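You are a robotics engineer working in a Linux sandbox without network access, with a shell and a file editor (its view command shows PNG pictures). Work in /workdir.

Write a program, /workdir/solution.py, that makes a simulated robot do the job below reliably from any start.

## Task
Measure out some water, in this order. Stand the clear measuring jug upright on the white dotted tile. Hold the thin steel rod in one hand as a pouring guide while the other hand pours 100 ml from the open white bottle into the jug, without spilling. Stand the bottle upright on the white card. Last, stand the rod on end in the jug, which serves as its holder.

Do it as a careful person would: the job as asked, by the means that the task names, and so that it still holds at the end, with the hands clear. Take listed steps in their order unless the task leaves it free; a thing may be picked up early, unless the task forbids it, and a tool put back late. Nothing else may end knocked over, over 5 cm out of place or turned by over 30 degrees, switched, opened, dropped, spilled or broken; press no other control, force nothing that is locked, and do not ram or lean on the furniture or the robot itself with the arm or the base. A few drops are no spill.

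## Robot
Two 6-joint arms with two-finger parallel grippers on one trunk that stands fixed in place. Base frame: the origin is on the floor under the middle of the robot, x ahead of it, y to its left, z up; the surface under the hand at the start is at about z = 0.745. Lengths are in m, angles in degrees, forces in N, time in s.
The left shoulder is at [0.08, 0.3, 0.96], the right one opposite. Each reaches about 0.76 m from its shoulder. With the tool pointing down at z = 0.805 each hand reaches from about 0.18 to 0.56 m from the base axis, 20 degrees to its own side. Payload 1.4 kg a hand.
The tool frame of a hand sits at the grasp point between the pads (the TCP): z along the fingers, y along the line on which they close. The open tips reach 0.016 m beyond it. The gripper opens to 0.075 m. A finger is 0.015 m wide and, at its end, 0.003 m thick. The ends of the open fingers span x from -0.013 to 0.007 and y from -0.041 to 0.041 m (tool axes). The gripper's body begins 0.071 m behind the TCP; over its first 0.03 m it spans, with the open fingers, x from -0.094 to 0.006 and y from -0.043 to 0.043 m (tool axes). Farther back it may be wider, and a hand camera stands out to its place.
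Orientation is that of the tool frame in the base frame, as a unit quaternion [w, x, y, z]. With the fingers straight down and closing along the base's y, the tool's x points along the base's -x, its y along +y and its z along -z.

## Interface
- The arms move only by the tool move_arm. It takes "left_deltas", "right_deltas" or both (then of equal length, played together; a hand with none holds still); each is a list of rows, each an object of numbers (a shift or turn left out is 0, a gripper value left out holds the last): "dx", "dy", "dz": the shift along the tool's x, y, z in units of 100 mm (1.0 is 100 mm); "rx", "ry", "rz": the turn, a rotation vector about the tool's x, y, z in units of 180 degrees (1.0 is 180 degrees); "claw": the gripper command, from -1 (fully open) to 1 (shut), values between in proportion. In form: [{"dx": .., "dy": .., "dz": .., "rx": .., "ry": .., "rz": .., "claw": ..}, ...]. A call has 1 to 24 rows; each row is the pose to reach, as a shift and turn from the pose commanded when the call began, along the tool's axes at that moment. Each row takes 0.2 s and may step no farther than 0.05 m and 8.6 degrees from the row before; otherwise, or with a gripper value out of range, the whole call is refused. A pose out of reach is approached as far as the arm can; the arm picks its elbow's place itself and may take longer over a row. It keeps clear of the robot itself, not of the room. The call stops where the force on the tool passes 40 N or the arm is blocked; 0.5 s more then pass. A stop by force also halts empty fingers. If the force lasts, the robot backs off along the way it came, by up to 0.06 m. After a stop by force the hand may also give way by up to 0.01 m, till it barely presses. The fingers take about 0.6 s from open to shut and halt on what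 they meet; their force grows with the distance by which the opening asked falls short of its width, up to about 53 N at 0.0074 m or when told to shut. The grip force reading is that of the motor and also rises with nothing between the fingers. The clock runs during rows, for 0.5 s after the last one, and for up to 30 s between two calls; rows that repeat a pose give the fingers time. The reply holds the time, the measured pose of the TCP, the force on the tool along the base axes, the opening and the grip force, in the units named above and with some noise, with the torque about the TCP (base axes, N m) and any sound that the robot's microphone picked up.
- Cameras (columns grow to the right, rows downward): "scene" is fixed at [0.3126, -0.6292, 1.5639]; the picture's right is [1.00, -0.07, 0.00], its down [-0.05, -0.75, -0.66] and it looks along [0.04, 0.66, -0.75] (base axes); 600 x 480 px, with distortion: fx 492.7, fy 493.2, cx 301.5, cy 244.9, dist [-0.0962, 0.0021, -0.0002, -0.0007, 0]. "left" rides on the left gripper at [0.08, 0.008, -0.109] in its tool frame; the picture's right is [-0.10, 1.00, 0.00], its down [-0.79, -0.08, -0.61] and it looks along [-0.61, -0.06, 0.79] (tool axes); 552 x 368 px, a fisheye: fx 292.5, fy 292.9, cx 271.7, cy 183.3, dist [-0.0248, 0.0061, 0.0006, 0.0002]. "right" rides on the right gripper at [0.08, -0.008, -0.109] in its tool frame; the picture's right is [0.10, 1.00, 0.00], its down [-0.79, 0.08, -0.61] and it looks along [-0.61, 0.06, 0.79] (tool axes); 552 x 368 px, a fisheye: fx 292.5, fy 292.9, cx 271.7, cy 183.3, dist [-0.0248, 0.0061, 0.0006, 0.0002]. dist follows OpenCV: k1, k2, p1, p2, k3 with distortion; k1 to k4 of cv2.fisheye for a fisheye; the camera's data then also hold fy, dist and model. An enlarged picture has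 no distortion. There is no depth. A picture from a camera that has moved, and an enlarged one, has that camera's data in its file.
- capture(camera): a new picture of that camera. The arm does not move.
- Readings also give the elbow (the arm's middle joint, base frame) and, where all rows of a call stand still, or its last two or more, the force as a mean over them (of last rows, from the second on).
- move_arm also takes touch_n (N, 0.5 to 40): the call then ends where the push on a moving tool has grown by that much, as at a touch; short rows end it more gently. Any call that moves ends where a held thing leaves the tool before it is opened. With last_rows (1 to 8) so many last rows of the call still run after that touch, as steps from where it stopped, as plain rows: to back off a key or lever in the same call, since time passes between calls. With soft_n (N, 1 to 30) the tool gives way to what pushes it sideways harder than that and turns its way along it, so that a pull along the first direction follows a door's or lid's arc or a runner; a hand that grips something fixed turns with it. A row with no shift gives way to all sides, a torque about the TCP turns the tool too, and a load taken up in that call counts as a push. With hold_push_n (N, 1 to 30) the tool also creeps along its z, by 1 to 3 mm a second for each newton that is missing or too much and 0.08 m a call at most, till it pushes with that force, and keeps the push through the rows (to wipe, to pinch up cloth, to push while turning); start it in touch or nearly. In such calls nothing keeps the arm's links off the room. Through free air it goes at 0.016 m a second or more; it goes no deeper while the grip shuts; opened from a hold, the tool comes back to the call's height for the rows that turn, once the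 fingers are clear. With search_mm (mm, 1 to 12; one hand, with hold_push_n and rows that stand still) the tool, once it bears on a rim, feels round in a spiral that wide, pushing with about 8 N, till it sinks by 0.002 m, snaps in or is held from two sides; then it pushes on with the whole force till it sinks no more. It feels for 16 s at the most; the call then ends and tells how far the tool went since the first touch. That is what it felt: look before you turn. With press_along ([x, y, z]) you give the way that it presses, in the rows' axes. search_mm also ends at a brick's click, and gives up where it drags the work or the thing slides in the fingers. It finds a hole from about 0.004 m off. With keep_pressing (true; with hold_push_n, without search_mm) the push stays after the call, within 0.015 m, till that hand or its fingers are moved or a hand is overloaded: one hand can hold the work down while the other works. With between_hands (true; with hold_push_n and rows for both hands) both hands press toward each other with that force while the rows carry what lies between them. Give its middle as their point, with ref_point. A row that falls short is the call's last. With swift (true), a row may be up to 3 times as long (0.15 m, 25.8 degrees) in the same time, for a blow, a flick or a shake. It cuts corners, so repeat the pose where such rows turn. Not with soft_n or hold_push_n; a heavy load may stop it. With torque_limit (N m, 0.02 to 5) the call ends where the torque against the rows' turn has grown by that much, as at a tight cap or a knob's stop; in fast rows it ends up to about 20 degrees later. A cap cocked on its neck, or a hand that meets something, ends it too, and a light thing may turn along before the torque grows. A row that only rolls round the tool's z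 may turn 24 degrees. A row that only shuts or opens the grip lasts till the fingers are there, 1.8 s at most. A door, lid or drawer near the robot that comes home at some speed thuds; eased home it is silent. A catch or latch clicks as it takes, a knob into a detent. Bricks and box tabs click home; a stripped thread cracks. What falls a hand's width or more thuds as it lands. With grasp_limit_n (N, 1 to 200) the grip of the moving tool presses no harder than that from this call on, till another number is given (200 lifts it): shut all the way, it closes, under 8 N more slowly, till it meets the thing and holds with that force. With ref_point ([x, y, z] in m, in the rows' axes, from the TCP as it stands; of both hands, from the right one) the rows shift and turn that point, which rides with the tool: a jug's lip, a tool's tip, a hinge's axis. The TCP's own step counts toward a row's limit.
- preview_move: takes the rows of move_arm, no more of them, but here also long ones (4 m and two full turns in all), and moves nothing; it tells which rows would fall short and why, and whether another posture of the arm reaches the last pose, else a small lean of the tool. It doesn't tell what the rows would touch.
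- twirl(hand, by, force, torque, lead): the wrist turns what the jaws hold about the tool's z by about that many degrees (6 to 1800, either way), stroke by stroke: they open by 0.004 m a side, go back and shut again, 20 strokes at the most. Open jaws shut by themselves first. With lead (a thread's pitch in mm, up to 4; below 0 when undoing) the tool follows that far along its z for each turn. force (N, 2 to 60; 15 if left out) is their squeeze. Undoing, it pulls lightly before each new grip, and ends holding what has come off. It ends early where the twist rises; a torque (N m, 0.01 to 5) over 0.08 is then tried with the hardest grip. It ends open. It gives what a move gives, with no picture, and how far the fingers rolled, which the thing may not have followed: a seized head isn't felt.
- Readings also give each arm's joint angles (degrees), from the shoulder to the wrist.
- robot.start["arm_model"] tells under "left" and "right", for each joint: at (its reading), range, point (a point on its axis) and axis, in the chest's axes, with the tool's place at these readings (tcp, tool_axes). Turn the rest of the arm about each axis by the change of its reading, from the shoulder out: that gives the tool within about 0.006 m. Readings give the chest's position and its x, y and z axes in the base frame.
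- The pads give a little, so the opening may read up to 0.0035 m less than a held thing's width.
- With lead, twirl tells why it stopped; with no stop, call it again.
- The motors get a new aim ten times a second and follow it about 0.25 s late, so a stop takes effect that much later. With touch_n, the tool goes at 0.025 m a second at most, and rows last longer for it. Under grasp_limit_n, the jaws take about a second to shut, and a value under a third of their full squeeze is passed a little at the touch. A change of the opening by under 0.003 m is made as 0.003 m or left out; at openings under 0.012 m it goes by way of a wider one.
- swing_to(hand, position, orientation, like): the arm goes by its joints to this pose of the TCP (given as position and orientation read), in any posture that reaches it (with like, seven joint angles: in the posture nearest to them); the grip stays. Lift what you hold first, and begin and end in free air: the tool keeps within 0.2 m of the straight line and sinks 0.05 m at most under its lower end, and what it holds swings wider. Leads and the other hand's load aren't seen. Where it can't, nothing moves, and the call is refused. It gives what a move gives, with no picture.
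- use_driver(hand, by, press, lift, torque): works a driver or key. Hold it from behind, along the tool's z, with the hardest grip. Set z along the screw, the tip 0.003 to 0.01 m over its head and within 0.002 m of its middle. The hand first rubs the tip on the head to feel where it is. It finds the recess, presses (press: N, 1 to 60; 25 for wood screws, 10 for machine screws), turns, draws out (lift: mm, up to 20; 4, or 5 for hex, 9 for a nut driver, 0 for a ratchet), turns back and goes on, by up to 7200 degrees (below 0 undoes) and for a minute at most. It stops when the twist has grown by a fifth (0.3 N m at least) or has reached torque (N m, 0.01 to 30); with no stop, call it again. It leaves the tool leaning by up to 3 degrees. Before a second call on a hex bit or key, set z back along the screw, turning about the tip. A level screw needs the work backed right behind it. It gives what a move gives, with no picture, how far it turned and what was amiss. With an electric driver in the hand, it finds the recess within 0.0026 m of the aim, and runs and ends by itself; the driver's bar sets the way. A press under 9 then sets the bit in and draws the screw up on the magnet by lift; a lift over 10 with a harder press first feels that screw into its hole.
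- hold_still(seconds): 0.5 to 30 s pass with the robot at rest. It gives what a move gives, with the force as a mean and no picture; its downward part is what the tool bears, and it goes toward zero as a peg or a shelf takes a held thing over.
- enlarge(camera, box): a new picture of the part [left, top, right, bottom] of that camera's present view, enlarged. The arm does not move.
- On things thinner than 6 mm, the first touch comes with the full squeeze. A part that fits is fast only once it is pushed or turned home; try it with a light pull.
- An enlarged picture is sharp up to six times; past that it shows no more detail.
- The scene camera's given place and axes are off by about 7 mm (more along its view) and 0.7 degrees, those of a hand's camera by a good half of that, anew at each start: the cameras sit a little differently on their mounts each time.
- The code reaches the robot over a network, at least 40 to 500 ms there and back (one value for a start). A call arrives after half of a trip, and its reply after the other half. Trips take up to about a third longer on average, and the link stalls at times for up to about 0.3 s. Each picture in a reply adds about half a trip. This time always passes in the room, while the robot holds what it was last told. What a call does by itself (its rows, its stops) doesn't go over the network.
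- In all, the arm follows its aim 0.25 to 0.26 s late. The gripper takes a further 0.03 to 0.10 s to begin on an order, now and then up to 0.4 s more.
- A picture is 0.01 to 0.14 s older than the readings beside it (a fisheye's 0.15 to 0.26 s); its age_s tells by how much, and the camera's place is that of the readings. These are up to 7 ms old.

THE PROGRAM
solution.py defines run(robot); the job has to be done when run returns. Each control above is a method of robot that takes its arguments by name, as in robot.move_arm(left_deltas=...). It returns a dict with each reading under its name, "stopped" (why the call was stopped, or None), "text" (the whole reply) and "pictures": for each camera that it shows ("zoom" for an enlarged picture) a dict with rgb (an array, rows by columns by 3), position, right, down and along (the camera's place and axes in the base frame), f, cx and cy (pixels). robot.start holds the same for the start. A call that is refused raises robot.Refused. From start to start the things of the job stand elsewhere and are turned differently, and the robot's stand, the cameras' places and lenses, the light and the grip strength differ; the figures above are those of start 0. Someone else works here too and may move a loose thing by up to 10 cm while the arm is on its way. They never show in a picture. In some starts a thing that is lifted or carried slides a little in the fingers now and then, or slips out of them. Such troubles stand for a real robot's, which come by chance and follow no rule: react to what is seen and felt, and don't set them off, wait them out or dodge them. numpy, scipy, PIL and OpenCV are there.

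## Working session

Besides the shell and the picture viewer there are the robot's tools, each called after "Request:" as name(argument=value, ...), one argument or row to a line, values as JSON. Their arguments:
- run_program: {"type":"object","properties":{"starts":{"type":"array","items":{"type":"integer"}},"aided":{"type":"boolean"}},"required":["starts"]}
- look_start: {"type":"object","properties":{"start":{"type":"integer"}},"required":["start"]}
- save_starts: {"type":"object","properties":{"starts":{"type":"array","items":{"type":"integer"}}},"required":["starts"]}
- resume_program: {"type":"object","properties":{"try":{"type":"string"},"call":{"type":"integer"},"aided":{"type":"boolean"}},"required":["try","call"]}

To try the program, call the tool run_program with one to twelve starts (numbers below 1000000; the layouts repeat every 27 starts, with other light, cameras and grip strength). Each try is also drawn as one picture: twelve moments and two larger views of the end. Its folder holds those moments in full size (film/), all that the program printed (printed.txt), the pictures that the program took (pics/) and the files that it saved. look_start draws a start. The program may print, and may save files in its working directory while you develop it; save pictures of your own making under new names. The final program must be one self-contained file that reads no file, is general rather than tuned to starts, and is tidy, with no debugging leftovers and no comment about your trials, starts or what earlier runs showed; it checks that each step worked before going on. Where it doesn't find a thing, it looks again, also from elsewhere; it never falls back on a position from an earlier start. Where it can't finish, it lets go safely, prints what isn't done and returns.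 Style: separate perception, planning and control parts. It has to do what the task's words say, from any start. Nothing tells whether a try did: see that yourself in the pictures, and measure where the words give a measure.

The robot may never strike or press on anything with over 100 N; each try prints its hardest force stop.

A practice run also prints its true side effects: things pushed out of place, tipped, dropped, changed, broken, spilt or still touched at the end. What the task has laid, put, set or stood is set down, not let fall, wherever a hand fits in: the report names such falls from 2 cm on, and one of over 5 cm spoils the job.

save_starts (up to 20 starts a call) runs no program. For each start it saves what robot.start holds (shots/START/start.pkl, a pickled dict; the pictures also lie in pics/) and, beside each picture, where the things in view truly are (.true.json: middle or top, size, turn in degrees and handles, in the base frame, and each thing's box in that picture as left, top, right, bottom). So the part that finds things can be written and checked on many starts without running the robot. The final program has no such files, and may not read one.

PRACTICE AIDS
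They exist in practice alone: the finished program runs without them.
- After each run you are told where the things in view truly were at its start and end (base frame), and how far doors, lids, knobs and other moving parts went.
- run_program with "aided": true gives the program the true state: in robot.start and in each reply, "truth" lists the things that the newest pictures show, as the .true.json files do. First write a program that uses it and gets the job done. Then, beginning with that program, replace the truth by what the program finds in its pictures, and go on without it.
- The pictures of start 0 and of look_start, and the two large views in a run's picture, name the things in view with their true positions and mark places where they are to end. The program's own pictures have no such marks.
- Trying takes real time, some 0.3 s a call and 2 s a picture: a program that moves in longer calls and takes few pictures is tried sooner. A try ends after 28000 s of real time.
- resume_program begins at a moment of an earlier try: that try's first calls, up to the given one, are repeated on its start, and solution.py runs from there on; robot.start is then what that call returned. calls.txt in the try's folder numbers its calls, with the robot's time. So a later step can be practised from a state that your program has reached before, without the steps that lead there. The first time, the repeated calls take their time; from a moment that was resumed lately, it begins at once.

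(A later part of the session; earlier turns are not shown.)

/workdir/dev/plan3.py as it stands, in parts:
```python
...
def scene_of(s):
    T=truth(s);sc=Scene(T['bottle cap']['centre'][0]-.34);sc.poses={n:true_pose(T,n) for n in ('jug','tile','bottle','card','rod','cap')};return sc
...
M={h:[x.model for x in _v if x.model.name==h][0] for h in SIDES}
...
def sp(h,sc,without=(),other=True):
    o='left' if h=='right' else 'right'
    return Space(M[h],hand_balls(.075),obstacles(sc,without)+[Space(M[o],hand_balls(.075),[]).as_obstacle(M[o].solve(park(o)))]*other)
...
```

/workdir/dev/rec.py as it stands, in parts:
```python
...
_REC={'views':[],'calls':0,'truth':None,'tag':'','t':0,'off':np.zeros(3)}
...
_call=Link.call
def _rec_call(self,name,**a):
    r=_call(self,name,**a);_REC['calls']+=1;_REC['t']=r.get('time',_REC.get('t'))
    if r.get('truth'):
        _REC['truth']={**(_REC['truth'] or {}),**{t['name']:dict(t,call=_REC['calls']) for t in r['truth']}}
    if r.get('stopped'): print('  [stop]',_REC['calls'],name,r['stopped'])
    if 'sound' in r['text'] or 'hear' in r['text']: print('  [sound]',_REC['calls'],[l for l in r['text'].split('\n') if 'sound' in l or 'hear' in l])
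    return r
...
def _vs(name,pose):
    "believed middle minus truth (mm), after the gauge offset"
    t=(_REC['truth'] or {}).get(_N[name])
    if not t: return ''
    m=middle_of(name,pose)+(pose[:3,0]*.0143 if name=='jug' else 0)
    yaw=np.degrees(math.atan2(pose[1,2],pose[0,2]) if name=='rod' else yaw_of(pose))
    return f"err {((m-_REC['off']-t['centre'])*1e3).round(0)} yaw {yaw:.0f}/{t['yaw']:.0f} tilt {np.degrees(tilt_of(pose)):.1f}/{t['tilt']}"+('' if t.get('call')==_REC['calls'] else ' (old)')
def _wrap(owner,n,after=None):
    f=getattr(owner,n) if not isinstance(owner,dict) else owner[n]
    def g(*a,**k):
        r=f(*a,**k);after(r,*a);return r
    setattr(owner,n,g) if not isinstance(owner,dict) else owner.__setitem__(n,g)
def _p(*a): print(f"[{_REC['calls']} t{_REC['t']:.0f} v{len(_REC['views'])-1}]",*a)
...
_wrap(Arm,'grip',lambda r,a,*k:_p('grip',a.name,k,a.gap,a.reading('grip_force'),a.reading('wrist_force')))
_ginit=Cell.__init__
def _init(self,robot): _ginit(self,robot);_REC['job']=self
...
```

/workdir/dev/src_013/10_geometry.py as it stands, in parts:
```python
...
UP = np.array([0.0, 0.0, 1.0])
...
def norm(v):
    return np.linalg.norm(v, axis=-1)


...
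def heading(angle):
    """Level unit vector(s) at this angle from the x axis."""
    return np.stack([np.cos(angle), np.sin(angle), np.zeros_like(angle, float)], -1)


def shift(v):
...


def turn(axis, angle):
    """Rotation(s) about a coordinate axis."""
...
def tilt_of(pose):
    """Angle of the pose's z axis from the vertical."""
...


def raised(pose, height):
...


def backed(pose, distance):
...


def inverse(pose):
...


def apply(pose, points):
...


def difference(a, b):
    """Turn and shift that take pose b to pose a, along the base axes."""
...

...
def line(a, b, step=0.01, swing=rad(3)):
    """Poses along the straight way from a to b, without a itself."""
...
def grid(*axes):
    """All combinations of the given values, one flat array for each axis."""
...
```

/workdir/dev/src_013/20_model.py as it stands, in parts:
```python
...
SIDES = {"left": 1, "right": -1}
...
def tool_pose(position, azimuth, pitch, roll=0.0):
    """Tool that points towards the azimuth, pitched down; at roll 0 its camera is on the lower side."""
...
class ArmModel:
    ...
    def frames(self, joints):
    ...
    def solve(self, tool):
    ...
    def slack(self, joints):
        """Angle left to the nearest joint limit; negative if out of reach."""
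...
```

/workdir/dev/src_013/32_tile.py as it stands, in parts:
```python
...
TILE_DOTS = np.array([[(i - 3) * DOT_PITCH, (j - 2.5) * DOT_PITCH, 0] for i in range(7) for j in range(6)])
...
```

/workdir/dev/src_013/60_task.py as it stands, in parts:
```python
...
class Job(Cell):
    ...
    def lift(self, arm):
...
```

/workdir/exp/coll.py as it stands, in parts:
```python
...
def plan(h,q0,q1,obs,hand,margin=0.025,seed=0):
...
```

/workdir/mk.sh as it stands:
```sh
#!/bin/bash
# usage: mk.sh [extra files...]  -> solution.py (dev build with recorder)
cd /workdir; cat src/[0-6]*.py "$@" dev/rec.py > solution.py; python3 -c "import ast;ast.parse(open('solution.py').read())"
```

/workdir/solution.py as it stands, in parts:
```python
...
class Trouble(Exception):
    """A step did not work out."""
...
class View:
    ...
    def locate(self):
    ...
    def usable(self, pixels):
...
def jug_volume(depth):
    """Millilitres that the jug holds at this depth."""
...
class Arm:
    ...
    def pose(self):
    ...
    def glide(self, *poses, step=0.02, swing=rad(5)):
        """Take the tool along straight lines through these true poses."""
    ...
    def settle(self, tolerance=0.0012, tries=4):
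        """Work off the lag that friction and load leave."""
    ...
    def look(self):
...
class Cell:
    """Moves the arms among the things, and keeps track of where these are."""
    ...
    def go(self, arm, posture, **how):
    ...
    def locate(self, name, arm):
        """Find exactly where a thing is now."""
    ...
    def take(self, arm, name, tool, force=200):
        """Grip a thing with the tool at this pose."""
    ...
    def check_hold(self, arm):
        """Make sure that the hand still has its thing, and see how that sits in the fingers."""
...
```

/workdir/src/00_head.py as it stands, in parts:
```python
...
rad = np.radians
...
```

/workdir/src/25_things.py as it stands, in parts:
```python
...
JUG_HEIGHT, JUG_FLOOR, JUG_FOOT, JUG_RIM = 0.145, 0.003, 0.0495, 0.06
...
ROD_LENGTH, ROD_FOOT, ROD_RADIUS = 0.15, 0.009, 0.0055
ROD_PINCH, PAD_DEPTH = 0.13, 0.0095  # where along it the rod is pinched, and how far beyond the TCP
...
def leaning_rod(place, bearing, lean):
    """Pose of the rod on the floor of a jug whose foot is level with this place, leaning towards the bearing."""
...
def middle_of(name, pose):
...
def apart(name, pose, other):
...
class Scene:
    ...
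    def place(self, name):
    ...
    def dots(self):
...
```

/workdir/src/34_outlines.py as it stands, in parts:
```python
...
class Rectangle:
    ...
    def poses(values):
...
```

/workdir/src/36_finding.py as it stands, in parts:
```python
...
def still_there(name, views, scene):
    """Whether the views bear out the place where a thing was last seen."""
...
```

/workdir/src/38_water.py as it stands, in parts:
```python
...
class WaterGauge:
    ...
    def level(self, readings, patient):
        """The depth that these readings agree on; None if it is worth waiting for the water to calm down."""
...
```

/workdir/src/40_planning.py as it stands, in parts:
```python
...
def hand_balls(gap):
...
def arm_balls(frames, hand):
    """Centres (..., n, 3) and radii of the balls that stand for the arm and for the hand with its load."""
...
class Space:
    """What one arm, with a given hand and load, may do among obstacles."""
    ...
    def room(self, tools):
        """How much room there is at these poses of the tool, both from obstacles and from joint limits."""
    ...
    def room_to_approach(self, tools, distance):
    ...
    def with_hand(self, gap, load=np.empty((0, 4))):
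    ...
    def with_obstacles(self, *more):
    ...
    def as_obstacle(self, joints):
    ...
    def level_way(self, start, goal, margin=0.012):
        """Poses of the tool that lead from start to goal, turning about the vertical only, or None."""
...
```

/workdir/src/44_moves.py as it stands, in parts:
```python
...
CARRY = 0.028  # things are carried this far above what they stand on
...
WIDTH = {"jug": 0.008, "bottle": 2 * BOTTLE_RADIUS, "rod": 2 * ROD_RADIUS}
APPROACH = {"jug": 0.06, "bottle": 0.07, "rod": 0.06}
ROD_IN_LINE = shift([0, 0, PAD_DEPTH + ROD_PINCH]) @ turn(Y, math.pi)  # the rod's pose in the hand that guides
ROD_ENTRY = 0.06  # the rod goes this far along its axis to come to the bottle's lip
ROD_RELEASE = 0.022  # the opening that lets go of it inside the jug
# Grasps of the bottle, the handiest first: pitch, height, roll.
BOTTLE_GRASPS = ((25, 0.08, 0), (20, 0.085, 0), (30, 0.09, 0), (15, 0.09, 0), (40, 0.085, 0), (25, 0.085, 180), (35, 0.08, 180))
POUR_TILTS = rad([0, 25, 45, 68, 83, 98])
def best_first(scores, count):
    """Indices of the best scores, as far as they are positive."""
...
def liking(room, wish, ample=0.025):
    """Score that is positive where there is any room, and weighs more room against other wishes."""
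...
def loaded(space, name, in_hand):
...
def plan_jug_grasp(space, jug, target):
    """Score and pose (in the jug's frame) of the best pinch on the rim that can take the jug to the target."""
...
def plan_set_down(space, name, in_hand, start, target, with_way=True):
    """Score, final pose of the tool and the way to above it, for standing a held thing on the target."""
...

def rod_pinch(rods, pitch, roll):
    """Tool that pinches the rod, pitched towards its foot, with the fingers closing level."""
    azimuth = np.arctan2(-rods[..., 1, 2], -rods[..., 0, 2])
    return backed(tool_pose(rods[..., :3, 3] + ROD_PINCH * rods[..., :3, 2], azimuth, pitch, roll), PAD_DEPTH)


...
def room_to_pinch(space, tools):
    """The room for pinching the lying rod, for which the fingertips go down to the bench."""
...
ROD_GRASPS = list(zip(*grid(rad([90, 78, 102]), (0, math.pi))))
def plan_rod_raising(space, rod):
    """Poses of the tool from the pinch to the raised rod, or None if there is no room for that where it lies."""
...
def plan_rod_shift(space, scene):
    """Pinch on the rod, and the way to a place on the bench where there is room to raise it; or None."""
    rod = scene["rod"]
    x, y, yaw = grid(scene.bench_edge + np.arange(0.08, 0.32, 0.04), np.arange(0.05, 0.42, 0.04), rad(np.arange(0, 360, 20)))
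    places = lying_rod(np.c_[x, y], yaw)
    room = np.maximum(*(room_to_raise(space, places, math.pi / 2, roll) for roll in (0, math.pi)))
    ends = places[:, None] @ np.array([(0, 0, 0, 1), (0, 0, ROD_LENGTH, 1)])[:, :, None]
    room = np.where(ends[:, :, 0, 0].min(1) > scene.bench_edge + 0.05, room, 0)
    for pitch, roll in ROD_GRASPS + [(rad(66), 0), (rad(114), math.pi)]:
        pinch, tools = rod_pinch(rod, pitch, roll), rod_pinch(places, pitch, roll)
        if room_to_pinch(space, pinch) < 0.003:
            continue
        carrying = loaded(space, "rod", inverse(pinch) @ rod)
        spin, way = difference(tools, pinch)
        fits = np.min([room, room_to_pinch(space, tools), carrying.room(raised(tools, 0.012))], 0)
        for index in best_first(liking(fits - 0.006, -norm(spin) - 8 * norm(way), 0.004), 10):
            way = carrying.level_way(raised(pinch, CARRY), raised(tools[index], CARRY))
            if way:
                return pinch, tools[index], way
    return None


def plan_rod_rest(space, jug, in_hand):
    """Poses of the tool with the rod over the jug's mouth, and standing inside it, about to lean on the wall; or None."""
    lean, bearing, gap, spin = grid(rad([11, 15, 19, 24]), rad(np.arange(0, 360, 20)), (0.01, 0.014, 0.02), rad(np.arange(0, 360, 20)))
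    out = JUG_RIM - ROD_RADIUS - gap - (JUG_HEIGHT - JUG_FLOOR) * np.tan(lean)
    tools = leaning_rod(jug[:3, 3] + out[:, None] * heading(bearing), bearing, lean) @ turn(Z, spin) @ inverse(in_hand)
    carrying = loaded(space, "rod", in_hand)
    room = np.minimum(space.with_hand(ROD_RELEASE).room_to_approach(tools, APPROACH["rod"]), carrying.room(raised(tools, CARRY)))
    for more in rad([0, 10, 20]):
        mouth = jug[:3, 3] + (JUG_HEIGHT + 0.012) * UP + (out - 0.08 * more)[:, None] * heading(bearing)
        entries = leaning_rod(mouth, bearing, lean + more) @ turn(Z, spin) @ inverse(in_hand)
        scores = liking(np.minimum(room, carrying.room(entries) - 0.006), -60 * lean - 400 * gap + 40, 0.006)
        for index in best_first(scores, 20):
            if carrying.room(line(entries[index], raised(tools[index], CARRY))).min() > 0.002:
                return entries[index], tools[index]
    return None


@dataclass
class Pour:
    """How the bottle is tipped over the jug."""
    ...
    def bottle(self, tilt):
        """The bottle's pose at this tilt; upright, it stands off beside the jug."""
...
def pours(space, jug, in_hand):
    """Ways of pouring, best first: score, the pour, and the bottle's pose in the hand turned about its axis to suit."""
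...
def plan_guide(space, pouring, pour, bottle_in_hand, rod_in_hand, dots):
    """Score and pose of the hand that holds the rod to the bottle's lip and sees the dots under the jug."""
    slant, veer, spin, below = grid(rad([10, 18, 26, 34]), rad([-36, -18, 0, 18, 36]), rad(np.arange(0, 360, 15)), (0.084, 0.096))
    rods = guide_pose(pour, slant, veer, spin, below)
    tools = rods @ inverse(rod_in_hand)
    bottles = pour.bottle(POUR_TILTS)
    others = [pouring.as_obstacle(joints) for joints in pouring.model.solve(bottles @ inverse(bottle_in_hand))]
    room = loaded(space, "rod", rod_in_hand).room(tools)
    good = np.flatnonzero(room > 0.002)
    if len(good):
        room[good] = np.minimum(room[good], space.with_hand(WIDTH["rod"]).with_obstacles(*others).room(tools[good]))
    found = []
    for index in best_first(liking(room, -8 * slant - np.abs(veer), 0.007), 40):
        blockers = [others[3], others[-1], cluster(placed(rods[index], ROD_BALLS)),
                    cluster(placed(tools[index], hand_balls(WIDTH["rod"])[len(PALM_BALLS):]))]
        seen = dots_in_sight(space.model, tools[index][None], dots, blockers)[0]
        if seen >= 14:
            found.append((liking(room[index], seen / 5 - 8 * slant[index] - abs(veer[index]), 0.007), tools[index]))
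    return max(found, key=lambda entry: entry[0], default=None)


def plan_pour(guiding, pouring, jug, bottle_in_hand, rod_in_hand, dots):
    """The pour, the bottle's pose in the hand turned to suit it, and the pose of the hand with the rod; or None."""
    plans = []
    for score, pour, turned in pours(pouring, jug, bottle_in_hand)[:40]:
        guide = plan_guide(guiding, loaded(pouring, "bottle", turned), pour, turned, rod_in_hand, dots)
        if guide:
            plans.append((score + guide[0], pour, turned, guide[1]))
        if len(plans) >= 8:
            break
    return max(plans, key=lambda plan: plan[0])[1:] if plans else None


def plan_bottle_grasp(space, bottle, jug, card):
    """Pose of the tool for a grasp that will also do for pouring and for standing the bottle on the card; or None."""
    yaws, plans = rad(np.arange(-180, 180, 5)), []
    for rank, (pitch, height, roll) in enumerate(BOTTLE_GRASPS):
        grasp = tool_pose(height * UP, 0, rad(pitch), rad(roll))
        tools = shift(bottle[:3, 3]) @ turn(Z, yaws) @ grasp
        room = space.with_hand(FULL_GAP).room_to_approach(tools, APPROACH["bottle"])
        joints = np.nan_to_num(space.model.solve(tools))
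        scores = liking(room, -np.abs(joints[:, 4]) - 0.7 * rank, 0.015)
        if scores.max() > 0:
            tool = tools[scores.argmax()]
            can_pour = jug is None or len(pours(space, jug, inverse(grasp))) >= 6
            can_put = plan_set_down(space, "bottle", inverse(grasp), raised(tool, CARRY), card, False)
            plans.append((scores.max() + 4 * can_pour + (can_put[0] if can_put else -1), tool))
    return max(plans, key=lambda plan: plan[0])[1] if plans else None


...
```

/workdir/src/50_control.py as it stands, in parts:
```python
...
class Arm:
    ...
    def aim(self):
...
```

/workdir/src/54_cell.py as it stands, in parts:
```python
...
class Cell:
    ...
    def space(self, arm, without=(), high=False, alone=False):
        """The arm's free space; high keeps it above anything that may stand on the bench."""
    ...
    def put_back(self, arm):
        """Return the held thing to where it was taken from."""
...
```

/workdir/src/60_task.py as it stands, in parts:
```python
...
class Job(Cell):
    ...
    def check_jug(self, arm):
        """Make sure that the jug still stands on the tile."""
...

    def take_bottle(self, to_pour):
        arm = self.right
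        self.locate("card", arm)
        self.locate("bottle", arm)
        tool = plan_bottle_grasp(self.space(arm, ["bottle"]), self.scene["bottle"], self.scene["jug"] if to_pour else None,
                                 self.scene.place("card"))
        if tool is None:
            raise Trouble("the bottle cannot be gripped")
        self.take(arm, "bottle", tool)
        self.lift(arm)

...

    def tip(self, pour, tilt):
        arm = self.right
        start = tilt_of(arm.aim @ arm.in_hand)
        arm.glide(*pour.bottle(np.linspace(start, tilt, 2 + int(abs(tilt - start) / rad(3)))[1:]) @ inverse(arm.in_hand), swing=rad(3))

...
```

```bash
cd /workdir/dev && cat > plan7.py <<'EOF'
from plan3 import *
def why(S,tool):
    j=S.model.solve(tool);f=S.model.frames(j);c,r=arm_balls(f,S.hand)
    d=[(o(c)-r) for o in S.obstacles];k=int(np.argmin([x.min() for x in d]))
    return f'ob{k} ball{d[k].argmin()} {d[k].min():.3f} slack {np.degrees(S.model.slack(j)):.0f} j {np.degrees(j).round()}'
if __name__=='__main__':
  for s in (1,15):
    sc=scene_of(s);sc.poses['jug']=shift(sc.place('tile'))@turn(Z,rad(150));S=sp('left',sc,['rod']);rod=sc['rod'];print(middle_of('rod',rod),sc.bench_edge)
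    for pitch,roll in ROD_GRASPS:
        p=rod_pinch(rod,pitch,roll);print(s,np.degrees(pitch),np.degrees(roll),f'{room_to_pinch(S,p):.3f}',why(S.with_hand(.03),raised(p,.014)))
EOF
python3 plan7.py
```

```text
[0.362  0.138  0.7524] 0.29
1 90.0 0.0 -1.000 ob5 ball14 0.007 slack -29 j [ -29.   33.  113.   35.    0. -145.]
1 90.0 180.0 -0.019 ob5 ball20 -0.017 slack 39 j [-36.  46.  88.  46.   0.  28.]
1 78.0 0.0 -1.000 ob5 ball19 0.001 slack -33 j [ -32.   40.   99.   52.    6. -149.]
1 78.0 180.0 -0.019 ob5 ball20 -0.018 slack 22 j [-38.  57.  70.  63.   5.  25.]
1 102.0 0.0 -1.000 ob5 ball14 0.001 slack -26 j [ -26.   29.  124.   18.   -7. -142.]
1 102.0 180.0 -0.018 ob5 ball23 -0.018 slack 56 j [-33.  37. 104.  29.  -6.  30.]
[0.223  0.123  0.7524] 0.19
15 90.0 0.0 -1.000 ob6 ball17 -0.021 slack -17 j [ -49.   16.  140.   24.    0. -133.]
15 90.0 180.0 -0.012 ob1 ball23 -0.012 slack 48 j [-61.  27. 123.  30.   0.  35.]
15 78.0 0.0 -1.000 ob6 ball32 -0.018 slack -24 j [ -55.   22.  130.   38.    8. -140.]
15 78.0 180.0 -0.013 ob1 ball23 -0.013 slack 42 j [-64.  36. 111.  43.   6.  31.]
15 102.0 0.0 -1.000 ob6 ball31 -0.020 slack -11 j [ -43.   14.  148.   11.  -10. -127.]
15 102.0 180.0 -0.022 ob6 ball19 -0.020 slack 38 j [-57.  19. 133.  18.  -8.  39.]
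```

View /workdir/shots/15/pics/000_scene.png

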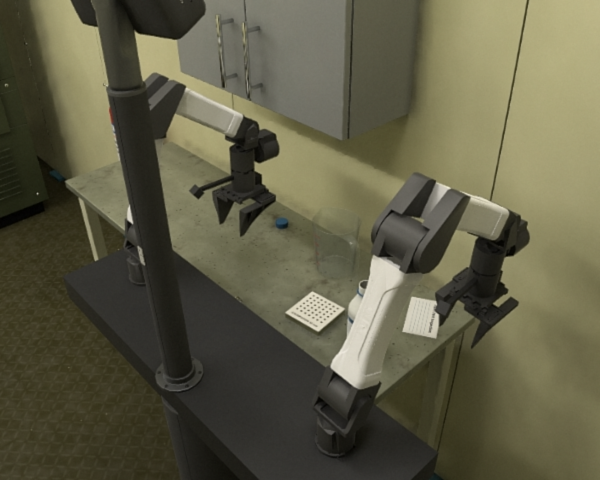

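```bash
cd /workdir && python3 - <<'EOF'
import re
p='src/44_moves.py';s=open(p).read()
s=s.replace('''APPROACH = {"jug": 0.06, "bottle": 0.07, "rod": 0.06}''','''APPROACH = {"jug": 0.06, "bottle": 0.06, "rod": 0.06}''')
s=s.replace('ROD_ENTRY = 0.06 ','ROD_ENTRY = 0.05 ')
s=s.replace('''BOTTLE_GRASPS = ((25, 0.08, 0), (20, 0.085, 0), (30, 0.09, 0), (15, 0.09, 0), (40, 0.085, 0), (25, 0.085, 180), (35, 0.08, 180))''',
'''BOTTLE_GRASPS = ((25, 0.08, 0), (20, 0.085, 0), (15, 0.09, 0), (30, 0.08, 0), (25, 0.085, 180), (35, 0.08, 180), (38, 0.072, 0))''')
s=s.replace('''def rod_pinch(rods, pitch, roll):
    """Tool that pinches the rod, pitched towards its foot, with the fingers closing level."""
    azimuth = np.arctan2(-rods[..., 1, 2], -rods[..., 0, 2])
    return backed(tool_pose(rods[..., :3, 3] + ROD_PINCH * rods[..., :3, 2], azimuth, pitch, roll), PAD_DEPTH)''',
'''def rod_pinch(rods, pitch, roll, along=ROD_PINCH):
    """Tool that pinches the rod, pitched towards its foot, with the fingers closing level."""
    azimuth = np.arctan2(-rods[..., 1, 2], -rods[..., 0, 2])
    return backed(tool_pose(rods[..., :3, 3] + along * rods[..., :3, 2], azimuth, pitch, roll), PAD_DEPTH)''')
s=s.replace('''    for pitch, roll in ROD_GRASPS + [(rad(66), 0), (rad(114), math.pi)]:
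        pinch, tools = rod_pinch(rod, pitch, roll), rod_pinch(places, pitch, roll)
        if room_to_pinch(space, pinch) < 0.003:
            continue
''','''    grasps = list(zip(*grid(rad([90, 78, 102, 66, 114]), (0, math.pi), (0.07, 0.04, 0.1, ROD_PINCH))))
    rooms = np.array([room_to_pinch(space, rod_pinch(rod, *grasp)) for grasp in grasps])
    for (choice,) in best_first(liking(rooms, -np.arange(len(grasps)) / 10, 0.012), 10):
        pinch, tools = rod_pinch(rod, *grasps[choice]), rod_pinch(places, *grasps[choice])
''')
s=s.replace("grid(rad([11, 15, 19, 24]), rad(np.arange(0, 360, 20)), (0.01, 0.014, 0.02), rad(np.arange(0, 360, 20)))",
            "grid(rad([11, 15, 19, 24, 29]), rad(np.arange(0, 360, 20)), (0.01, 0.014, 0.02), rad(np.arange(0, 360, 20)))")
s=s.replace("for more in rad([0, 10, 20]):","for more in rad([0, 10, 20, 30]):")
s=s.replace("grid(rad([10, 18, 26, 34]), rad([-36, -18, 0, 18, 36])","grid(rad([18, 26, 34, 42]), rad([-36, -18, 0, 18, 36])")
s=s.replace('''    room = loaded(space, "rod", rod_in_hand).room(tools)
    good''','''    room = loaded(space, "rod", rod_in_hand).room_to_approach(tools, ROD_ENTRY)
    good''')
s=s.replace('''def plan_pour(guiding, pouring, jug, bottle_in_hand, rod_in_hand, dots):
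    """The pour, the bottle's pose in the hand turned to suit it, and the pose of the hand with the rod; or None."""''',
'''def guided_pours(guiding, pouring, jug, bottle_in_hand, rod_in_hand, dots):
    """Plans, best first: the pour, the bottle's pose in the hand turned to suit it, and the pose of the hand with the rod."""''')
s=s.replace('''    return max(plans, key=lambda plan: plan[0])[1:] if plans else None


def plan_bottle_grasp(space, bottle, jug, card):
    """Pose of the tool for a grasp that will also do for pouring and for standing the bottle on the card; or None."""''',
'''    return [plan[1:] for plan in sorted(plans, key=lambda plan: -plan[0])]


def bottle_grasps(space, bottle, card):
    """Poses of the tool that grip the bottle, first those that are best for standing it on the card."""''')
s=s.replace('''            can_pour = jug is None or len(pours(space, jug, inverse(grasp))) >= 6
''','')
s=s.replace('''scores.max() + 4 * can_pour + (can_put[0] if can_put else -1), tool))
    return max(plans, key=lambda plan: plan[0])[1] if plans else None''','''scores.max() + (can_put[0] if can_put else -1), tool))
    return [tool for _, tool in sorted(plans, key=lambda plan: -plan[0])]''')
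open(p,'w').write(s)
EOF
cd dev && cat > plan4.py <<'EOF'
from plan3 import *
def arm_ob(h,tool,gap,name=None,ih=None):
    s=Space(M[h],hand_balls(gap),[]);s=loaded(s,name,ih) if name else s
    return s.as_obstacle(M[h].solve(tool))
def whole(sc):
    t=time.time();out=[]
    J={h:plan_jug_grasp(sp(h,sc,['jug']),sc['jug'],sc.place('tile')) for h in SIDES}
    if not any(J.values()): return ['JUG FAIL']
    h=max(J,key=lambda h:J[h][0]+.3*(h=='left') if J[h] else 0);g=J[h][1];Q=plan_set_down(sp(h,sc,['jug']),'jug',inverse(g),raised(sc['jug'],CARRY)@g,sc.place('tile'))
    if Q is None: return ['JUGWAY FAIL']
    sc.poses['jug']=Q[1]@inverse(g);out+=[h[0]]
    S=sp('left',sc,['rod']);R=plan_rod_raising(S,sc['rod'])
    if R is None:
        Q=plan_rod_shift(S,sc);out+=['shift', 'FAIL' if Q is None else f'{norm(difference(Q[0],Q[1])[1]):.2f}']
    del sc.poses['rod']
    S=sp('right',sc,['bottle']);Ts=bottle_grasps(S,sc['bottle'],sc.place('card'))
    if not Ts: return out+['GRASP FAIL']
    bp=sc.poses.pop('bottle');dots=apply(sc.dots(),TILE_DOTS);dots=dots[norm(dots-sc.place('jug'))<.04]
    best=None
    for k,T in enumerate(Ts):
        P=guided_pours(sp('left',sc,[],False),sp('right',sc,[],False),sc['jug'],inverse(T)@bp,ROD_IN_LINE,dots)
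        if best is None or len(P)>len(best[1]): best=(T,P,k)
        if len(P)>=3: break
    T,P,k=best;out+=[f'grasp#{k} {np.degrees(math.asin(-T[2,2])):.0f} {"up" if T[2,0]>0 else "dn"} n{len(P)}']
    if not P: return out+['POUR FAIL']
    pour,b2,G=P[0];rod=G@ROD_IN_LINE;out+=[f'bearing {np.degrees(pour.bearing):.0f} slant {np.degrees(tilt_of(rod)):.0f}']
    L=loaded(sp('left',sc,[],False),'rod',ROD_IN_LINE);out+=[f'entry {L.room(line(G,backed(G,ROD_ENTRY))).min():.3f}']
    S=loaded(sp('right',sc,[],False),'bottle',b2).with_obstacles(arm_ob('left',backed(G,ROD_ENTRY),.011,'rod',ROD_IN_LINE))
    up=pour.bottle(0.)@inverse(b2);w=S.level_way(raised(T,CARRY),up);out+=['way',len(w) if w else 'FAIL']
    Q=plan_set_down(S,'bottle',b2,up,sc.place('card'));out+=['card',f'{Q[0]:.1f} {len(Q[2])}' if Q else 'FAIL']
    sc.poses['bottle']=shift(sc.place('card'))
    Q=plan_rod_rest(sp('left',sc),sc['jug'],ROD_IN_LINE)
    if Q is None: out+=['rest FAIL']
    else:
        a,r=np.array(Q)@ROD_IN_LINE;top=apply(r,[0,0,.143]);out+=[f'rest lean {np.degrees(tilt_of(r)):.0f}/{np.degrees(tilt_of(a)):.0f} gap {JUG_RIM-ROD_RADIUS-norm((top-sc.place("jug"))[:2]):.3f}']
    return out+[f'{time.time()-t:.1f}s']
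if __name__=='__main__':
  for s in (map(int,sys.argv[1:]) if len(sys.argv)>1 else range(27)): print(s,*whole(scene_of(s)),flush=True)
EOF
(python3 plan4.py $(seq 0 13) > /tmp/a.txt 2>&1 &) ; python3 plan4.py $(seq 14 26) > /tmp/b.txt 2>&1; sleep 8; cat /tmp/a.txt /tmp/b.txt
```

```text
0 l grasp#0 25 dn n8 bearing 130 slant 34 entry 0.016 way 1 card 2.0 1 rest lean 19/19 gap 0.012 10.1s
1 l shift 0.16 grasp#0 25 dn n8 bearing 120 slant 34 entry 0.019 way 1 card 2.0 1 rest lean 19/19 gap 0.012 4.7s
2 l grasp#0 25 dn n8 bearing 130 slant 34 entry 0.020 way 2 card 2.0 1 rest lean 29/29 gap 0.018 2.8s
3 l shift 0.09 grasp#0 25 dn n8 bearing 150 slant 34 entry 0.017 way 1 card 1.9 1 rest lean 19/19 gap 0.012 5.3s
4 l shift 0.09 grasp#0 25 up n8 bearing 120 slant 26 entry 0.020 way 1 card 2.0 1 rest lean 15/15 gap 0.011 5.0s
5 l shift 0.01 grasp#0 25 dn n8 bearing 130 slant 34 entry 0.020 way 1 card 2.0 1 rest lean 19/19 gap 0.012 4.7s
6 l grasp#0 25 dn n8 bearing 130 slant 34 entry 0.014 way 1 card 2.0 1 rest lean 19/29 gap 0.022 2.4s
7 l shift 0.02 grasp#0 25 dn n8 bearing 130 slant 34 entry 0.016 way 1 card 2.0 1 rest lean 29/29 gap 0.018 4.7s
8 l grasp#0 25 dn n8 bearing 110 slant 34 entry 0.020 way 1 card 1.9 1 rest lean 29/39 gap 0.018 1.7s
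9 l shift 0.01 grasp#0 25 dn n8 bearing 140 slant 34 entry 0.020 way 1 card 2.0 1 rest lean 19/19 gap 0.012 4.3s
10 l shift 0.01 grasp#0 25 dn n8 bearing 120 slant 34 entry 0.020 way 1 card 2.0 1 rest lean 19/19 gap 0.012 4.7s
11 l shift 0.08 grasp#0 25 dn n8 bearing 130 slant 34 entry 0.020 way 2 card 2.0 1 rest lean 19/29 gap 0.012 3.4s
12 l shift 0.07 grasp#0 25 up n8 bearing 150 slant 26 entry 0.015 way 2 card 2.0 1 rest lean 19/19 gap 0.012 4.2s
13 l shift 0.06 grasp#0 25 dn n8 bearing 130 slant 34 entry 0.018 way 2 card 2.0 1 rest lean 29/29 gap 0.018 4.3s
14 l grasp#0 25 dn n8 bearing 130 slant 34 entry 0.020 way 1 card 2.0 1 rest lean 15/15 gap 0.011 4.0s
15 l shift 0.16 grasp#0 25 dn n8 bearing 130 slant 34 entry 0.020 way 1 card 2.0 1 rest lean 15/15 gap 0.015 6.8s
16 l shift 0.07 grasp#0 25 up n8 bearing 150 slant 18 entry 0.017 way 1 card 1.9 1 rest lean 24/24 gap 0.014 4.8s
17 l grasp#0 20 dn n8 bearing 130 slant 34 entry 0.016 way 1 card 2.0 2 rest lean 24/34 gap 0.014 1.9s
18 l shift 0.05 grasp#0 25 dn n8 bearing 130 slant 34 entry 0.015 way 1 card 2.0 1 rest lean 24/24 gap 0.018 5.1s
19 l grasp#0 25 dn n8 bearing 140 slant 34 entry 0.020 way 1 card 2.0 1 rest lean 15/15 gap 0.011 3.6s
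20 l shift 0.08 grasp#0 25 dn n8 bearing 130 slant 34 entry 0.017 way 1 card 2.0 1 rest lean 15/15 gap 0.021 6.9s
21 l grasp#0 25 dn n8 bearing 130 slant 42 entry 0.013 way 1 card 2.0 1 rest FAIL 1.7s
22 l shift 0.02 grasp#0 25 dn n8 bearing 130 slant 34 entry 0.017 way 1 card 2.0 1 rest lean 15/15 gap 0.021 6.7s
23 l grasp#0 25 dn n8 bearing 130 slant 34 entry 0.020 way 1 card 1.9 1 rest lean 19/19 gap 0.012 3.5s
24 l shift 0.02 grasp#0 25 dn n8 bearing 120 slant 34 entry 0.020 way 1 card 2.0 1 rest lean 19/19 gap 0.012 5.2s
25 l shift 0.10 grasp#0 25 dn n8 bearing 130 slant 34 entry 0.016 way 1 card 2.0 1 rest lean 15/15 gap 0.011 6.9s
26 l grasp#0 25 dn n8 bearing 120 slant 34 entry 0.020 way 1 card 2.0 1 rest lean 19/29 gap 0.012 2.5s
```

```bash
cd /workdir/dev && cat > plan8.py <<'EOF'
from plan7 import *
for s in (21,8,17):
    sc=scene_of(s);sc.poses['jug']=shift(sc.place('tile'))@turn(Z,rad(150));del sc.poses['rod'];sc.poses['bottle']=shift(sc.place('card'));space=sp('left',sc);jug=sc['jug'];in_hand=ROD_IN_LINE
    for ln in (19,24,29,33,36):
        lean,bearing,gap,spin=grid(rad([ln]),rad(np.arange(0,360,10)),(0.01,0.014,0.02),rad(np.arange(0,360,10)))
        out=JUG_RIM-ROD_RADIUS-gap-(JUG_HEIGHT-JUG_FLOOR)*np.tan(lean)
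        tools=leaning_rod(jug[:3,3]+out[:,None]*heading(bearing),bearing,lean)@turn(Z,spin)@inverse(in_hand)
        carrying=loaded(space,'rod',in_hand)
        r0=space.with_hand(ROD_RELEASE).room(tools);r1=space.with_hand(ROD_RELEASE).room_to_approach(tools,.06);r2=carrying.room(raised(tools,CARRY));k=np.minimum(r1,r2).argmax()
        print(s,ln,f'at {r0.max():.3f} appr {r1.max():.3f} both {np.minimum(r1,r2).max():.3f} out {out[k]:.3f} b {np.degrees(bearing[k]):.0f}',why(space.with_hand(ROD_RELEASE),tools[k]))
        for more in rad([0,10,20,30,40]):
            mouth=jug[:3,3]+(JUG_HEIGHT+.012)*UP+(out-.08*more)[:,None]*heading(bearing)
            e=leaning_rod(mouth,bearing,lean+more)@turn(Z,spin)@inverse(in_hand);r=np.minimum(np.minimum(r1,r2),carrying.room(e)-.006)
            print('     more',np.degrees(more).round(),f'{r.max():.3f}',end='')
        print()
EOF
python3 plan8.py
```

```text
21 19 at -0.001 appr -0.004 both -0.005 out -0.014 b 150 ob5 ball28 -0.005 slack 8 j [-54.  54.  50.  59.   7. 108.]
     more 0.0 -1.006     more 10.0 -0.005     more 20.0 -0.005     more 30.0 -0.005     more 40.0 -0.005
21 24 at 0.002 appr 0.002 both -0.000 out -0.029 b 150 ob5 ball37 -0.000 slack 12 j [-45.  55.  46.  56.   6. -73.]
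     more 0.0 -1.006     more 10.0 -0.003     more 20.0 -0.000     more 30.0 -0.000     more 40.0 -0.000
21 29 at 0.011 appr 0.009 both 0.007 out -0.034 b 140 ob5 ball29 0.007 slack 12 j [-47.  55.  46.  50.   4.  -6.]
     more 0.0 -0.011     more 10.0 -0.001     more 20.0 0.007     more 30.0 0.007     more 40.0 0.007
21 33 at 0.009 appr 0.009 both 0.000 out -0.048 b 140 ob5 ball29 0.003 slack 21 j [-47.  51.  55.  40.   4.  -6.]
     more 0.0 -0.009     more 10.0 0.000     more 20.0 0.000     more 30.0 0.000     more 40.0 0.000
21 36 at 0.009 appr 0.009 both -0.009 out -0.063 b 130 ob5 ball29 -0.008 slack 31 j [-49.  48.  65.  31.  -1.  41.]
     more 0.0 -0.010     more 10.0 -0.009     more 20.0 -0.009     more 30.0 -0.009     more 40.0 -0.009
8 19 at 0.006 appr 0.003 both 0.001 out -0.014 b 90 ob5 ball37 0.001 slack 2 j [ -33.   53.   51.   65.  -16. -114.]
     more 0.0 -1.006     more 10.0 -0.001     more 20.0 0.001     more 30.0 0.001     more 40.0 0.001
8 24 at 0.014 appr 0.014 both 0.011 out -0.029 b 140 ob5 ball28 0.014 slack 13 j [-44.  53.  47.  56.   2.  -4.]
     more 0.0 -0.009     more 10.0 0.004     more 20.0 0.011     more 30.0 0.010     more 40.0 0.011
8 29 at 0.011 appr 0.011 both 0.008 out -0.038 b 170 ob5 ball38 0.008 slack 16 j [-48.  53.  50.  54.  17. -35.]
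     more 0.0 -0.006     more 10.0 0.008     more 20.0 0.008     more 30.0 0.008     more 40.0 0.008
8 33 at 0.009 appr 0.009 both 0.000 out -0.048 b 130 ob5 ball38 0.003 slack 37 j [-43.  43.  71.  34.  -4.   6.]
     more 0.0 -0.009     more 10.0 0.000     more 20.0 0.000     more 30.0 0.000     more 40.0 0.000
8 36 at 0.009 appr 0.009 both -0.009 out -0.063 b 150 ob5 ball29 -0.003 slack 37 j [-48.  44.  71.  30.  10.   5.]
     more 0.0 -0.009     more 10.0 -0.009     more 20.0 -0.009     more 30.0 -0.009     more 40.0 -0.009
17 19 at 0.015 appr 0.010 both 0.008 out -0.008 b 130 ob5 ball37 0.010 slack 12 j [-50.  53.  46.  62.  -0.   0.]
     more 0.0 -0.008     more 10.0 0.001     more 20.0 0.008     more 30.0 0.008     more 40.0 0.008
17 24 at 0.014 appr 0.014 both 0.014 out -0.029 b 150 ob5 ball37 0.014 slack 19 j [-52.  50.  53.  55.   9. -20.]
     more 0.0 -0.003     more 10.0 0.011     more 20.0 0.012     more 30.0 0.010     more 40.0 0.013
17 29 at 0.011 appr 0.011 both 0.008 out -0.038 b 140 ob5 ball29 0.008 slack 34 j [-51.  43.  68.  40.   5. -10.]
     more 0.0 -0.005     more 10.0 0.008     more 20.0 0.008     more 30.0 0.008     more 40.0 0.008
17 33 at 0.009 appr 0.009 both 0.000 out -0.048 b 140 ob5 ball29 0.003 slack 42 j [-52.  39.  76.  32.   6. -10.]
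     more 0.0 -0.007     more 10.0 0.000     more 20.0 0.000     more 30.0 0.000     more 40.0 0.000
17 36 at 0.009 appr 0.009 both -0.009 out -0.063 b 150 ob5 ball38 0.001 slack 44 j [-52.  40.  78.  29.  13. -28.]
     more 0.0 -0.009     more 10.0 -0.009     more 20.0 -0.009     more 30.0 -0.009     more 40.0 -0.009
```

```bash
cd /workdir && python3 - <<'EOF'
p='src/44_moves.py';s=open(p).read()
a=s.index('def plan_rod_rest');b=s.index('@dataclass\nclass Pour')
s=s[:a]+'''def plan_rod_rest(space, jug, in_hand):
    """Poses of the tool with the rod over the jug's mouth, and standing inside it, about to lean on the wall; or None."""
    carrying, opened = loaded(space, "rod", in_hand), space.with_hand(ROD_RELEASE)
    bearing, gap, spin = grid(rad(np.arange(0, 360, 10)), (0.01, 0.014, 0.02), rad(np.arange(0, 360, 15)))
    for margin, lean in zip(*grid((0.006, 0.003), rad([11, 15, 19, 23, 26, 29]))):
        out = JUG_RIM - ROD_RADIUS - gap - (JUG_HEIGHT - JUG_FLOOR) * np.tan(lean)
        tools = leaning_rod(jug[:3, 3] + out[:, None] * heading(bearing), bearing, lean) @ turn(Z, spin) @ inverse(in_hand)
        room = np.minimum(opened.room_to_approach(tools, APPROACH["rod"]), carrying.room(raised(tools, CARRY)))
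        for (index,) in best_first((room >= margin) * (1 + room - 2 * gap), 30):
            for more, inward in zip(*grid(rad([0, 10, 20, 30]), (0.08, 0.04, 0))):
                mouth = jug[:3, 3] + (JUG_HEIGHT + 0.012) * UP + (out[index] - inward * more) * heading(bearing[index])
                entry = leaning_rod(mouth, bearing[index], lean + more) @ turn(Z, spin[index]) @ inverse(in_hand)
                if carrying.room(entry) > 2 * margin and carrying.room(line(entry, raised(tools[index], CARRY))).min() > margin - 0.001:
                    return entry, tools[index]
    return None


'''+s[b:]
open(p,'w').write(s)
EOF
cd dev; cat > plan9.py <<'EOF'
from plan7 import *
for s in range(27):
    sc=scene_of(s);sc.poses['jug']=shift(sc.place('tile'))@turn(Z,rad(150));del sc.poses['rod'];sc.poses['bottle']=shift(sc.place('card'));space=sp('left',sc);out=[]
    for off in (0,-8,8):
        t=time.time();ih=shift([0,0,PAD_DEPTH])@turn(Y,rad(off))@shift([0,0,-PAD_DEPTH])@ROD_IN_LINE
        Q=plan_rod_rest(space,sc['jug'],ih)
        if Q is None: out+=['FAIL']
        else:
            a,r=np.array(Q)@ih;top=apply(r,[0,0,.143]);L=loaded(space,'rod',ih)
            out+=[f'lean {np.degrees(tilt_of(r)):.0f}/{np.degrees(tilt_of(a)):.0f} gap {JUG_RIM-ROD_RADIUS-norm((top-sc.place("jug"))[:2]):.3f} room {L.room(line(Q[0],raised(Q[1],CARRY))).min():.3f} {time.time()-t:.1f}s']
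    print(s,' | '.join(out),flush=True)
EOF
python3 plan9.py
```

```text
0 lean 11/21 gap 0.010 room 0.014 0.3s | lean 11/31 gap 0.010 room 0.014 0.2s | lean 11/21 gap 0.014 room 0.018 0.3s
1 lean 11/41 gap 0.010 room 0.014 0.3s | lean 11/31 gap 0.010 room 0.014 0.3s | lean 11/11 gap 0.014 room 0.017 0.4s
2 lean 11/31 gap 0.010 room 0.014 0.2s | lean 15/35 gap 0.021 room 0.016 0.2s | lean 11/31 gap 0.014 room 0.018 0.2s
3 lean 11/31 gap 0.010 room 0.014 0.3s | lean 11/31 gap 0.010 room 0.014 0.3s | lean 11/41 gap 0.014 room 0.018 0.3s
4 lean 11/21 gap 0.010 room 0.014 0.4s | lean 11/41 gap 0.010 room 0.014 0.4s | lean 11/21 gap 0.014 room 0.018 0.5s
5 lean 11/21 gap 0.010 room 0.014 0.3s | lean 11/31 gap 0.010 room 0.014 0.3s | lean 11/21 gap 0.014 room 0.018 0.4s
6 lean 15/35 gap 0.015 room 0.005 0.3s | lean 19/39 gap 0.022 room 0.006 0.3s | lean 11/21 gap 0.014 room 0.011 0.2s
7 lean 11/31 gap 0.010 room 0.014 0.2s | lean 15/45 gap 0.021 room 0.017 0.3s | lean 11/31 gap 0.014 room 0.018 0.2s
8 lean 23/33 gap 0.018 room 0.016 0.3s | lean 23/43 gap 0.024 room 0.008 0.7s | lean 15/25 gap 0.015 room 0.020 0.1s
9 lean 11/41 gap 0.010 room 0.014 0.3s | lean 11/31 gap 0.010 room 0.014 0.2s | lean 11/21 gap 0.014 room 0.018 0.3s
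10 lean 11/41 gap 0.010 room 0.014 0.3s | lean 11/31 gap 0.010 room 0.014 0.2s | lean 11/11 gap 0.014 room 0.018 0.3s
11 lean 15/25 gap 0.011 room 0.016 0.3s | lean 19/49 gap 0.022 room 0.007 0.3s | lean 11/31 gap 0.014 room 0.018 0.2s
12 lean 11/31 gap 0.010 room 0.014 0.3s | lean 11/31 gap 0.020 room 0.020 0.3s | lean 11/11 gap 0.014 room 0.018 0.3s
13 lean 11/31 gap 0.010 room 0.014 0.2s | lean 15/35 gap 0.021 room 0.020 0.3s | lean 11/21 gap 0.014 room 0.017 0.2s
14 lean 11/21 gap 0.010 room 0.014 0.6s | lean 11/41 gap 0.010 room 0.014 0.5s | lean 11/21 gap 0.014 room 0.018 0.5s
15 lean 11/31 gap 0.010 room 0.014 0.4s | lean 11/21 gap 0.020 room 0.008 0.4s | lean 11/11 gap 0.014 room 0.017 0.4s
16 lean 11/41 gap 0.010 room 0.014 0.2s | lean 11/41 gap 0.014 room 0.017 0.2s | lean 11/21 gap 0.014 room 0.018 0.3s
17 lean 19/39 gap 0.012 room 0.017 0.3s | lean 26/46 gap 0.026 room 0.010 0.5s | lean 11/31 gap 0.014 room 0.009 0.1s
18 lean 11/31 gap 0.020 room 0.014 0.2s | lean 19/29 gap 0.022 room 0.006 0.6s | lean 11/31 gap 0.014 room 0.017 0.3s
19 lean 11/31 gap 0.010 room 0.014 0.4s | lean 11/31 gap 0.010 room 0.014 0.4s | lean 11/21 gap 0.014 room 0.018 0.5s
20 lean 11/31 gap 0.020 room 0.022 0.4s | lean 15/25 gap 0.021 room 0.005 0.8s | lean 11/41 gap 0.014 room 0.018 0.5s
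21 lean 29/39 gap 0.018 room 0.008 0.3s | FAIL | lean 23/33 gap 0.024 room 0.013 0.2s
22 lean 11/31 gap 0.020 room 0.024 0.3s | lean 19/29 gap 0.022 room 0.008 1.0s | lean 11/21 gap 0.014 room 0.010 0.4s
23 lean 11/31 gap 0.010 room 0.014 0.3s | lean 11/31 gap 0.010 room 0.014 0.3s | lean 11/31 gap 0.014 room 0.018 0.3s
24 lean 11/31 gap 0.010 room 0.014 0.3s | lean 11/31 gap 0.014 room 0.009 0.3s | lean 11/21 gap 0.014 room 0.018 0.3s
25 lean 11/31 gap 0.010 room 0.014 0.4s | lean 11/21 gap 0.014 room 0.008 0.4s | lean 11/31 gap 0.014 room 0.018 0.4s
26 lean 15/35 gap 0.011 room 0.016 0.2s | lean 19/39 gap 0.022 room 0.018 0.3s | lean 11/21 gap 0.014 room 0.018 0.1s
```

```bash
cd /workdir && python3 - <<'EOF'
p='src/60_task.py';s=open(p).read()
a=s.index('    def take_bottle');b=s.index('    def tip(self')
s=s[:a]+'''    def plan_pours(self, bottle_in_hand):
        guiding, pouring = (self.space(arm, ["bottle"], alone=True) for arm in self.arms)
        dots = apply(self.scene.dots(), TILE_DOTS)
        dots = dots[norm(dots - self.scene.place("jug")) < 0.04]
        return guided_pours(guiding, pouring, self.scene["jug"], bottle_in_hand, self.left.in_hand, dots)

    def take_bottle(self, to_pour):
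        arm = self.right
        self.locate("card", arm)
        self.locate("bottle", arm)
        tools = bottle_grasps(self.space(arm, ["bottle"]), self.scene["bottle"], self.scene.place("card"))
        for ways in (4, 1) if to_pour else (0,):
            for tool in tools:
                if not ways or len(self.plan_pours(inverse(tool) @ self.scene["bottle"])) >= ways:
                    self.take(arm, "bottle", tool)
                    return self.lift(arm)
        raise Trouble("there is no grasp of the bottle that would do")

    def choose_pour(self):
        """The pour, the pose of the hand with the rod, and the way by which the bottle gets there."""
        left, right = self.left, self.right
        for pour, turned, guide in self.plan_pours(right.in_hand):
            waiting = self.space(left).as_obstacle(left.model.solve(backed(guide, ROD_ENTRY)))
            way = self.space(right, alone=True).with_obstacles(waiting).level_way(right.aim, pour.bottle(0.0) @ inverse(turned))
            if way:
                right.in_hand = turned
                return pour, guide, way
        self.put_back(right)
        raise Trouble("there is no way to pour")

    def line_up(self):
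        """Bring the rod into the jug's mouth and the bottle beside the jug. Returns the pour."""
        left, right, jug = self.left, self.right, self.scene["jug"]
        pour, guide, way = self.choose_pour()
        rod, ready = guide @ left.in_hand, left.model.solve(backed(guide, ROD_ENTRY))
        self.go(left, ready)
        if not still_there("jug", [left.look()], self.scene):
            self.check_jug(left)
            if apart("jug", self.scene["jug"], jug) > 0.006:
                raise Trouble("the jug has been moved")
            self.go(left, ready)
        right.glide(*way)
        self.check_hold(right)
        self.check_hold(left)
        left.glide(rod @ inverse(left.in_hand))
        left.settle()
        return pour

'''+s[b:]
s=s.replace('''        arm = self.right
        if not arm.held:
            self.take_bottle(False)
        pose''','''        arm = self.right
        if arm.held and not plan_set_down(self.space(arm), "bottle", arm.in_hand, arm.aim, self.scene.place("card")):
            self.put_back(arm)
        if not arm.held:
            self.take_bottle(False)
        pose''')
open(p,'w').write(s)
p='dev/rec.py';s=open(p).read()
s=s.replace('''    r=_call(self,name,**a);_REC['calls']+=1;_REC['t']=r.get('time',_REC.get('t'))
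''','''    _REC['calls']+=1
    r=_call(self,name,**a);_REC['t']=r.get('time',_REC.get('t'))
''')
s=s.replace('''_ginit=Cell.__init__''','''_wrap(WaterGauge,'__init__',lambda r,g,*a:_p('gauge usable',g.usable.sum()))
_wrap(WaterGauge,'level',lambda r,g,rd,pat:r is not None and _p('level',f"tilt {np.degrees(tilt_of(_REC['job'].right.aim@_REC['job'].right.in_hand)):.1f}",f'{jug_volume(r):.1f} ml',[f'{jug_volume(d):.1f}/{s*1e3:.3f}' for d,s in rd]))
_wrap(_G,'find_rod_in_jug',lambda r,v,j,g:_p('rod in jug',f'{r[1]:.2f}',_vs('rod',r[0])))
_wrap(_G,'still_there',lambda r,n,v,s:_p('still there',n,r))
_wrap(_G,'plan_rod_shift',lambda r,*a:_p('rod shift',r is not None))
_wrap(_G,'plan_rod_rest',lambda r,s,j,ih:_p('rod rest',r and np.degrees(tilt_of(np.array(r)@ih)).round()))
_wrap(Job,'choose_pour',lambda r,j:_p('pour',f'bearing {np.degrees(r[0].bearing):.0f} back {r[0].back} slant {np.degrees(tilt_of(r[1]@j.left.in_hand)):.0f}','bottle',np.degrees(tilt_of(j.right.in_hand)).round(),j.right.pose[2,0].round(1)))
for _n in ('get_bearings','stand_jug','take_rod','take_bottle','line_up','dose','stand_bottle','stand_rod'): _wrap(Job,_n,lambda r,j,*a,n=_n:_p('== done',n))
_ginit=Cell.__init__''')
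open(p,'w').write(s)
EOF
./mk.sh && python3 -c "
import runpy;d=runpy.run_path('solution.py');print('ok')"; grep -n "def locate\b\|def locate(" solution.py
```

```text
ok
388:    def locate(self):
1793:    def locate(self, name, arm):
```

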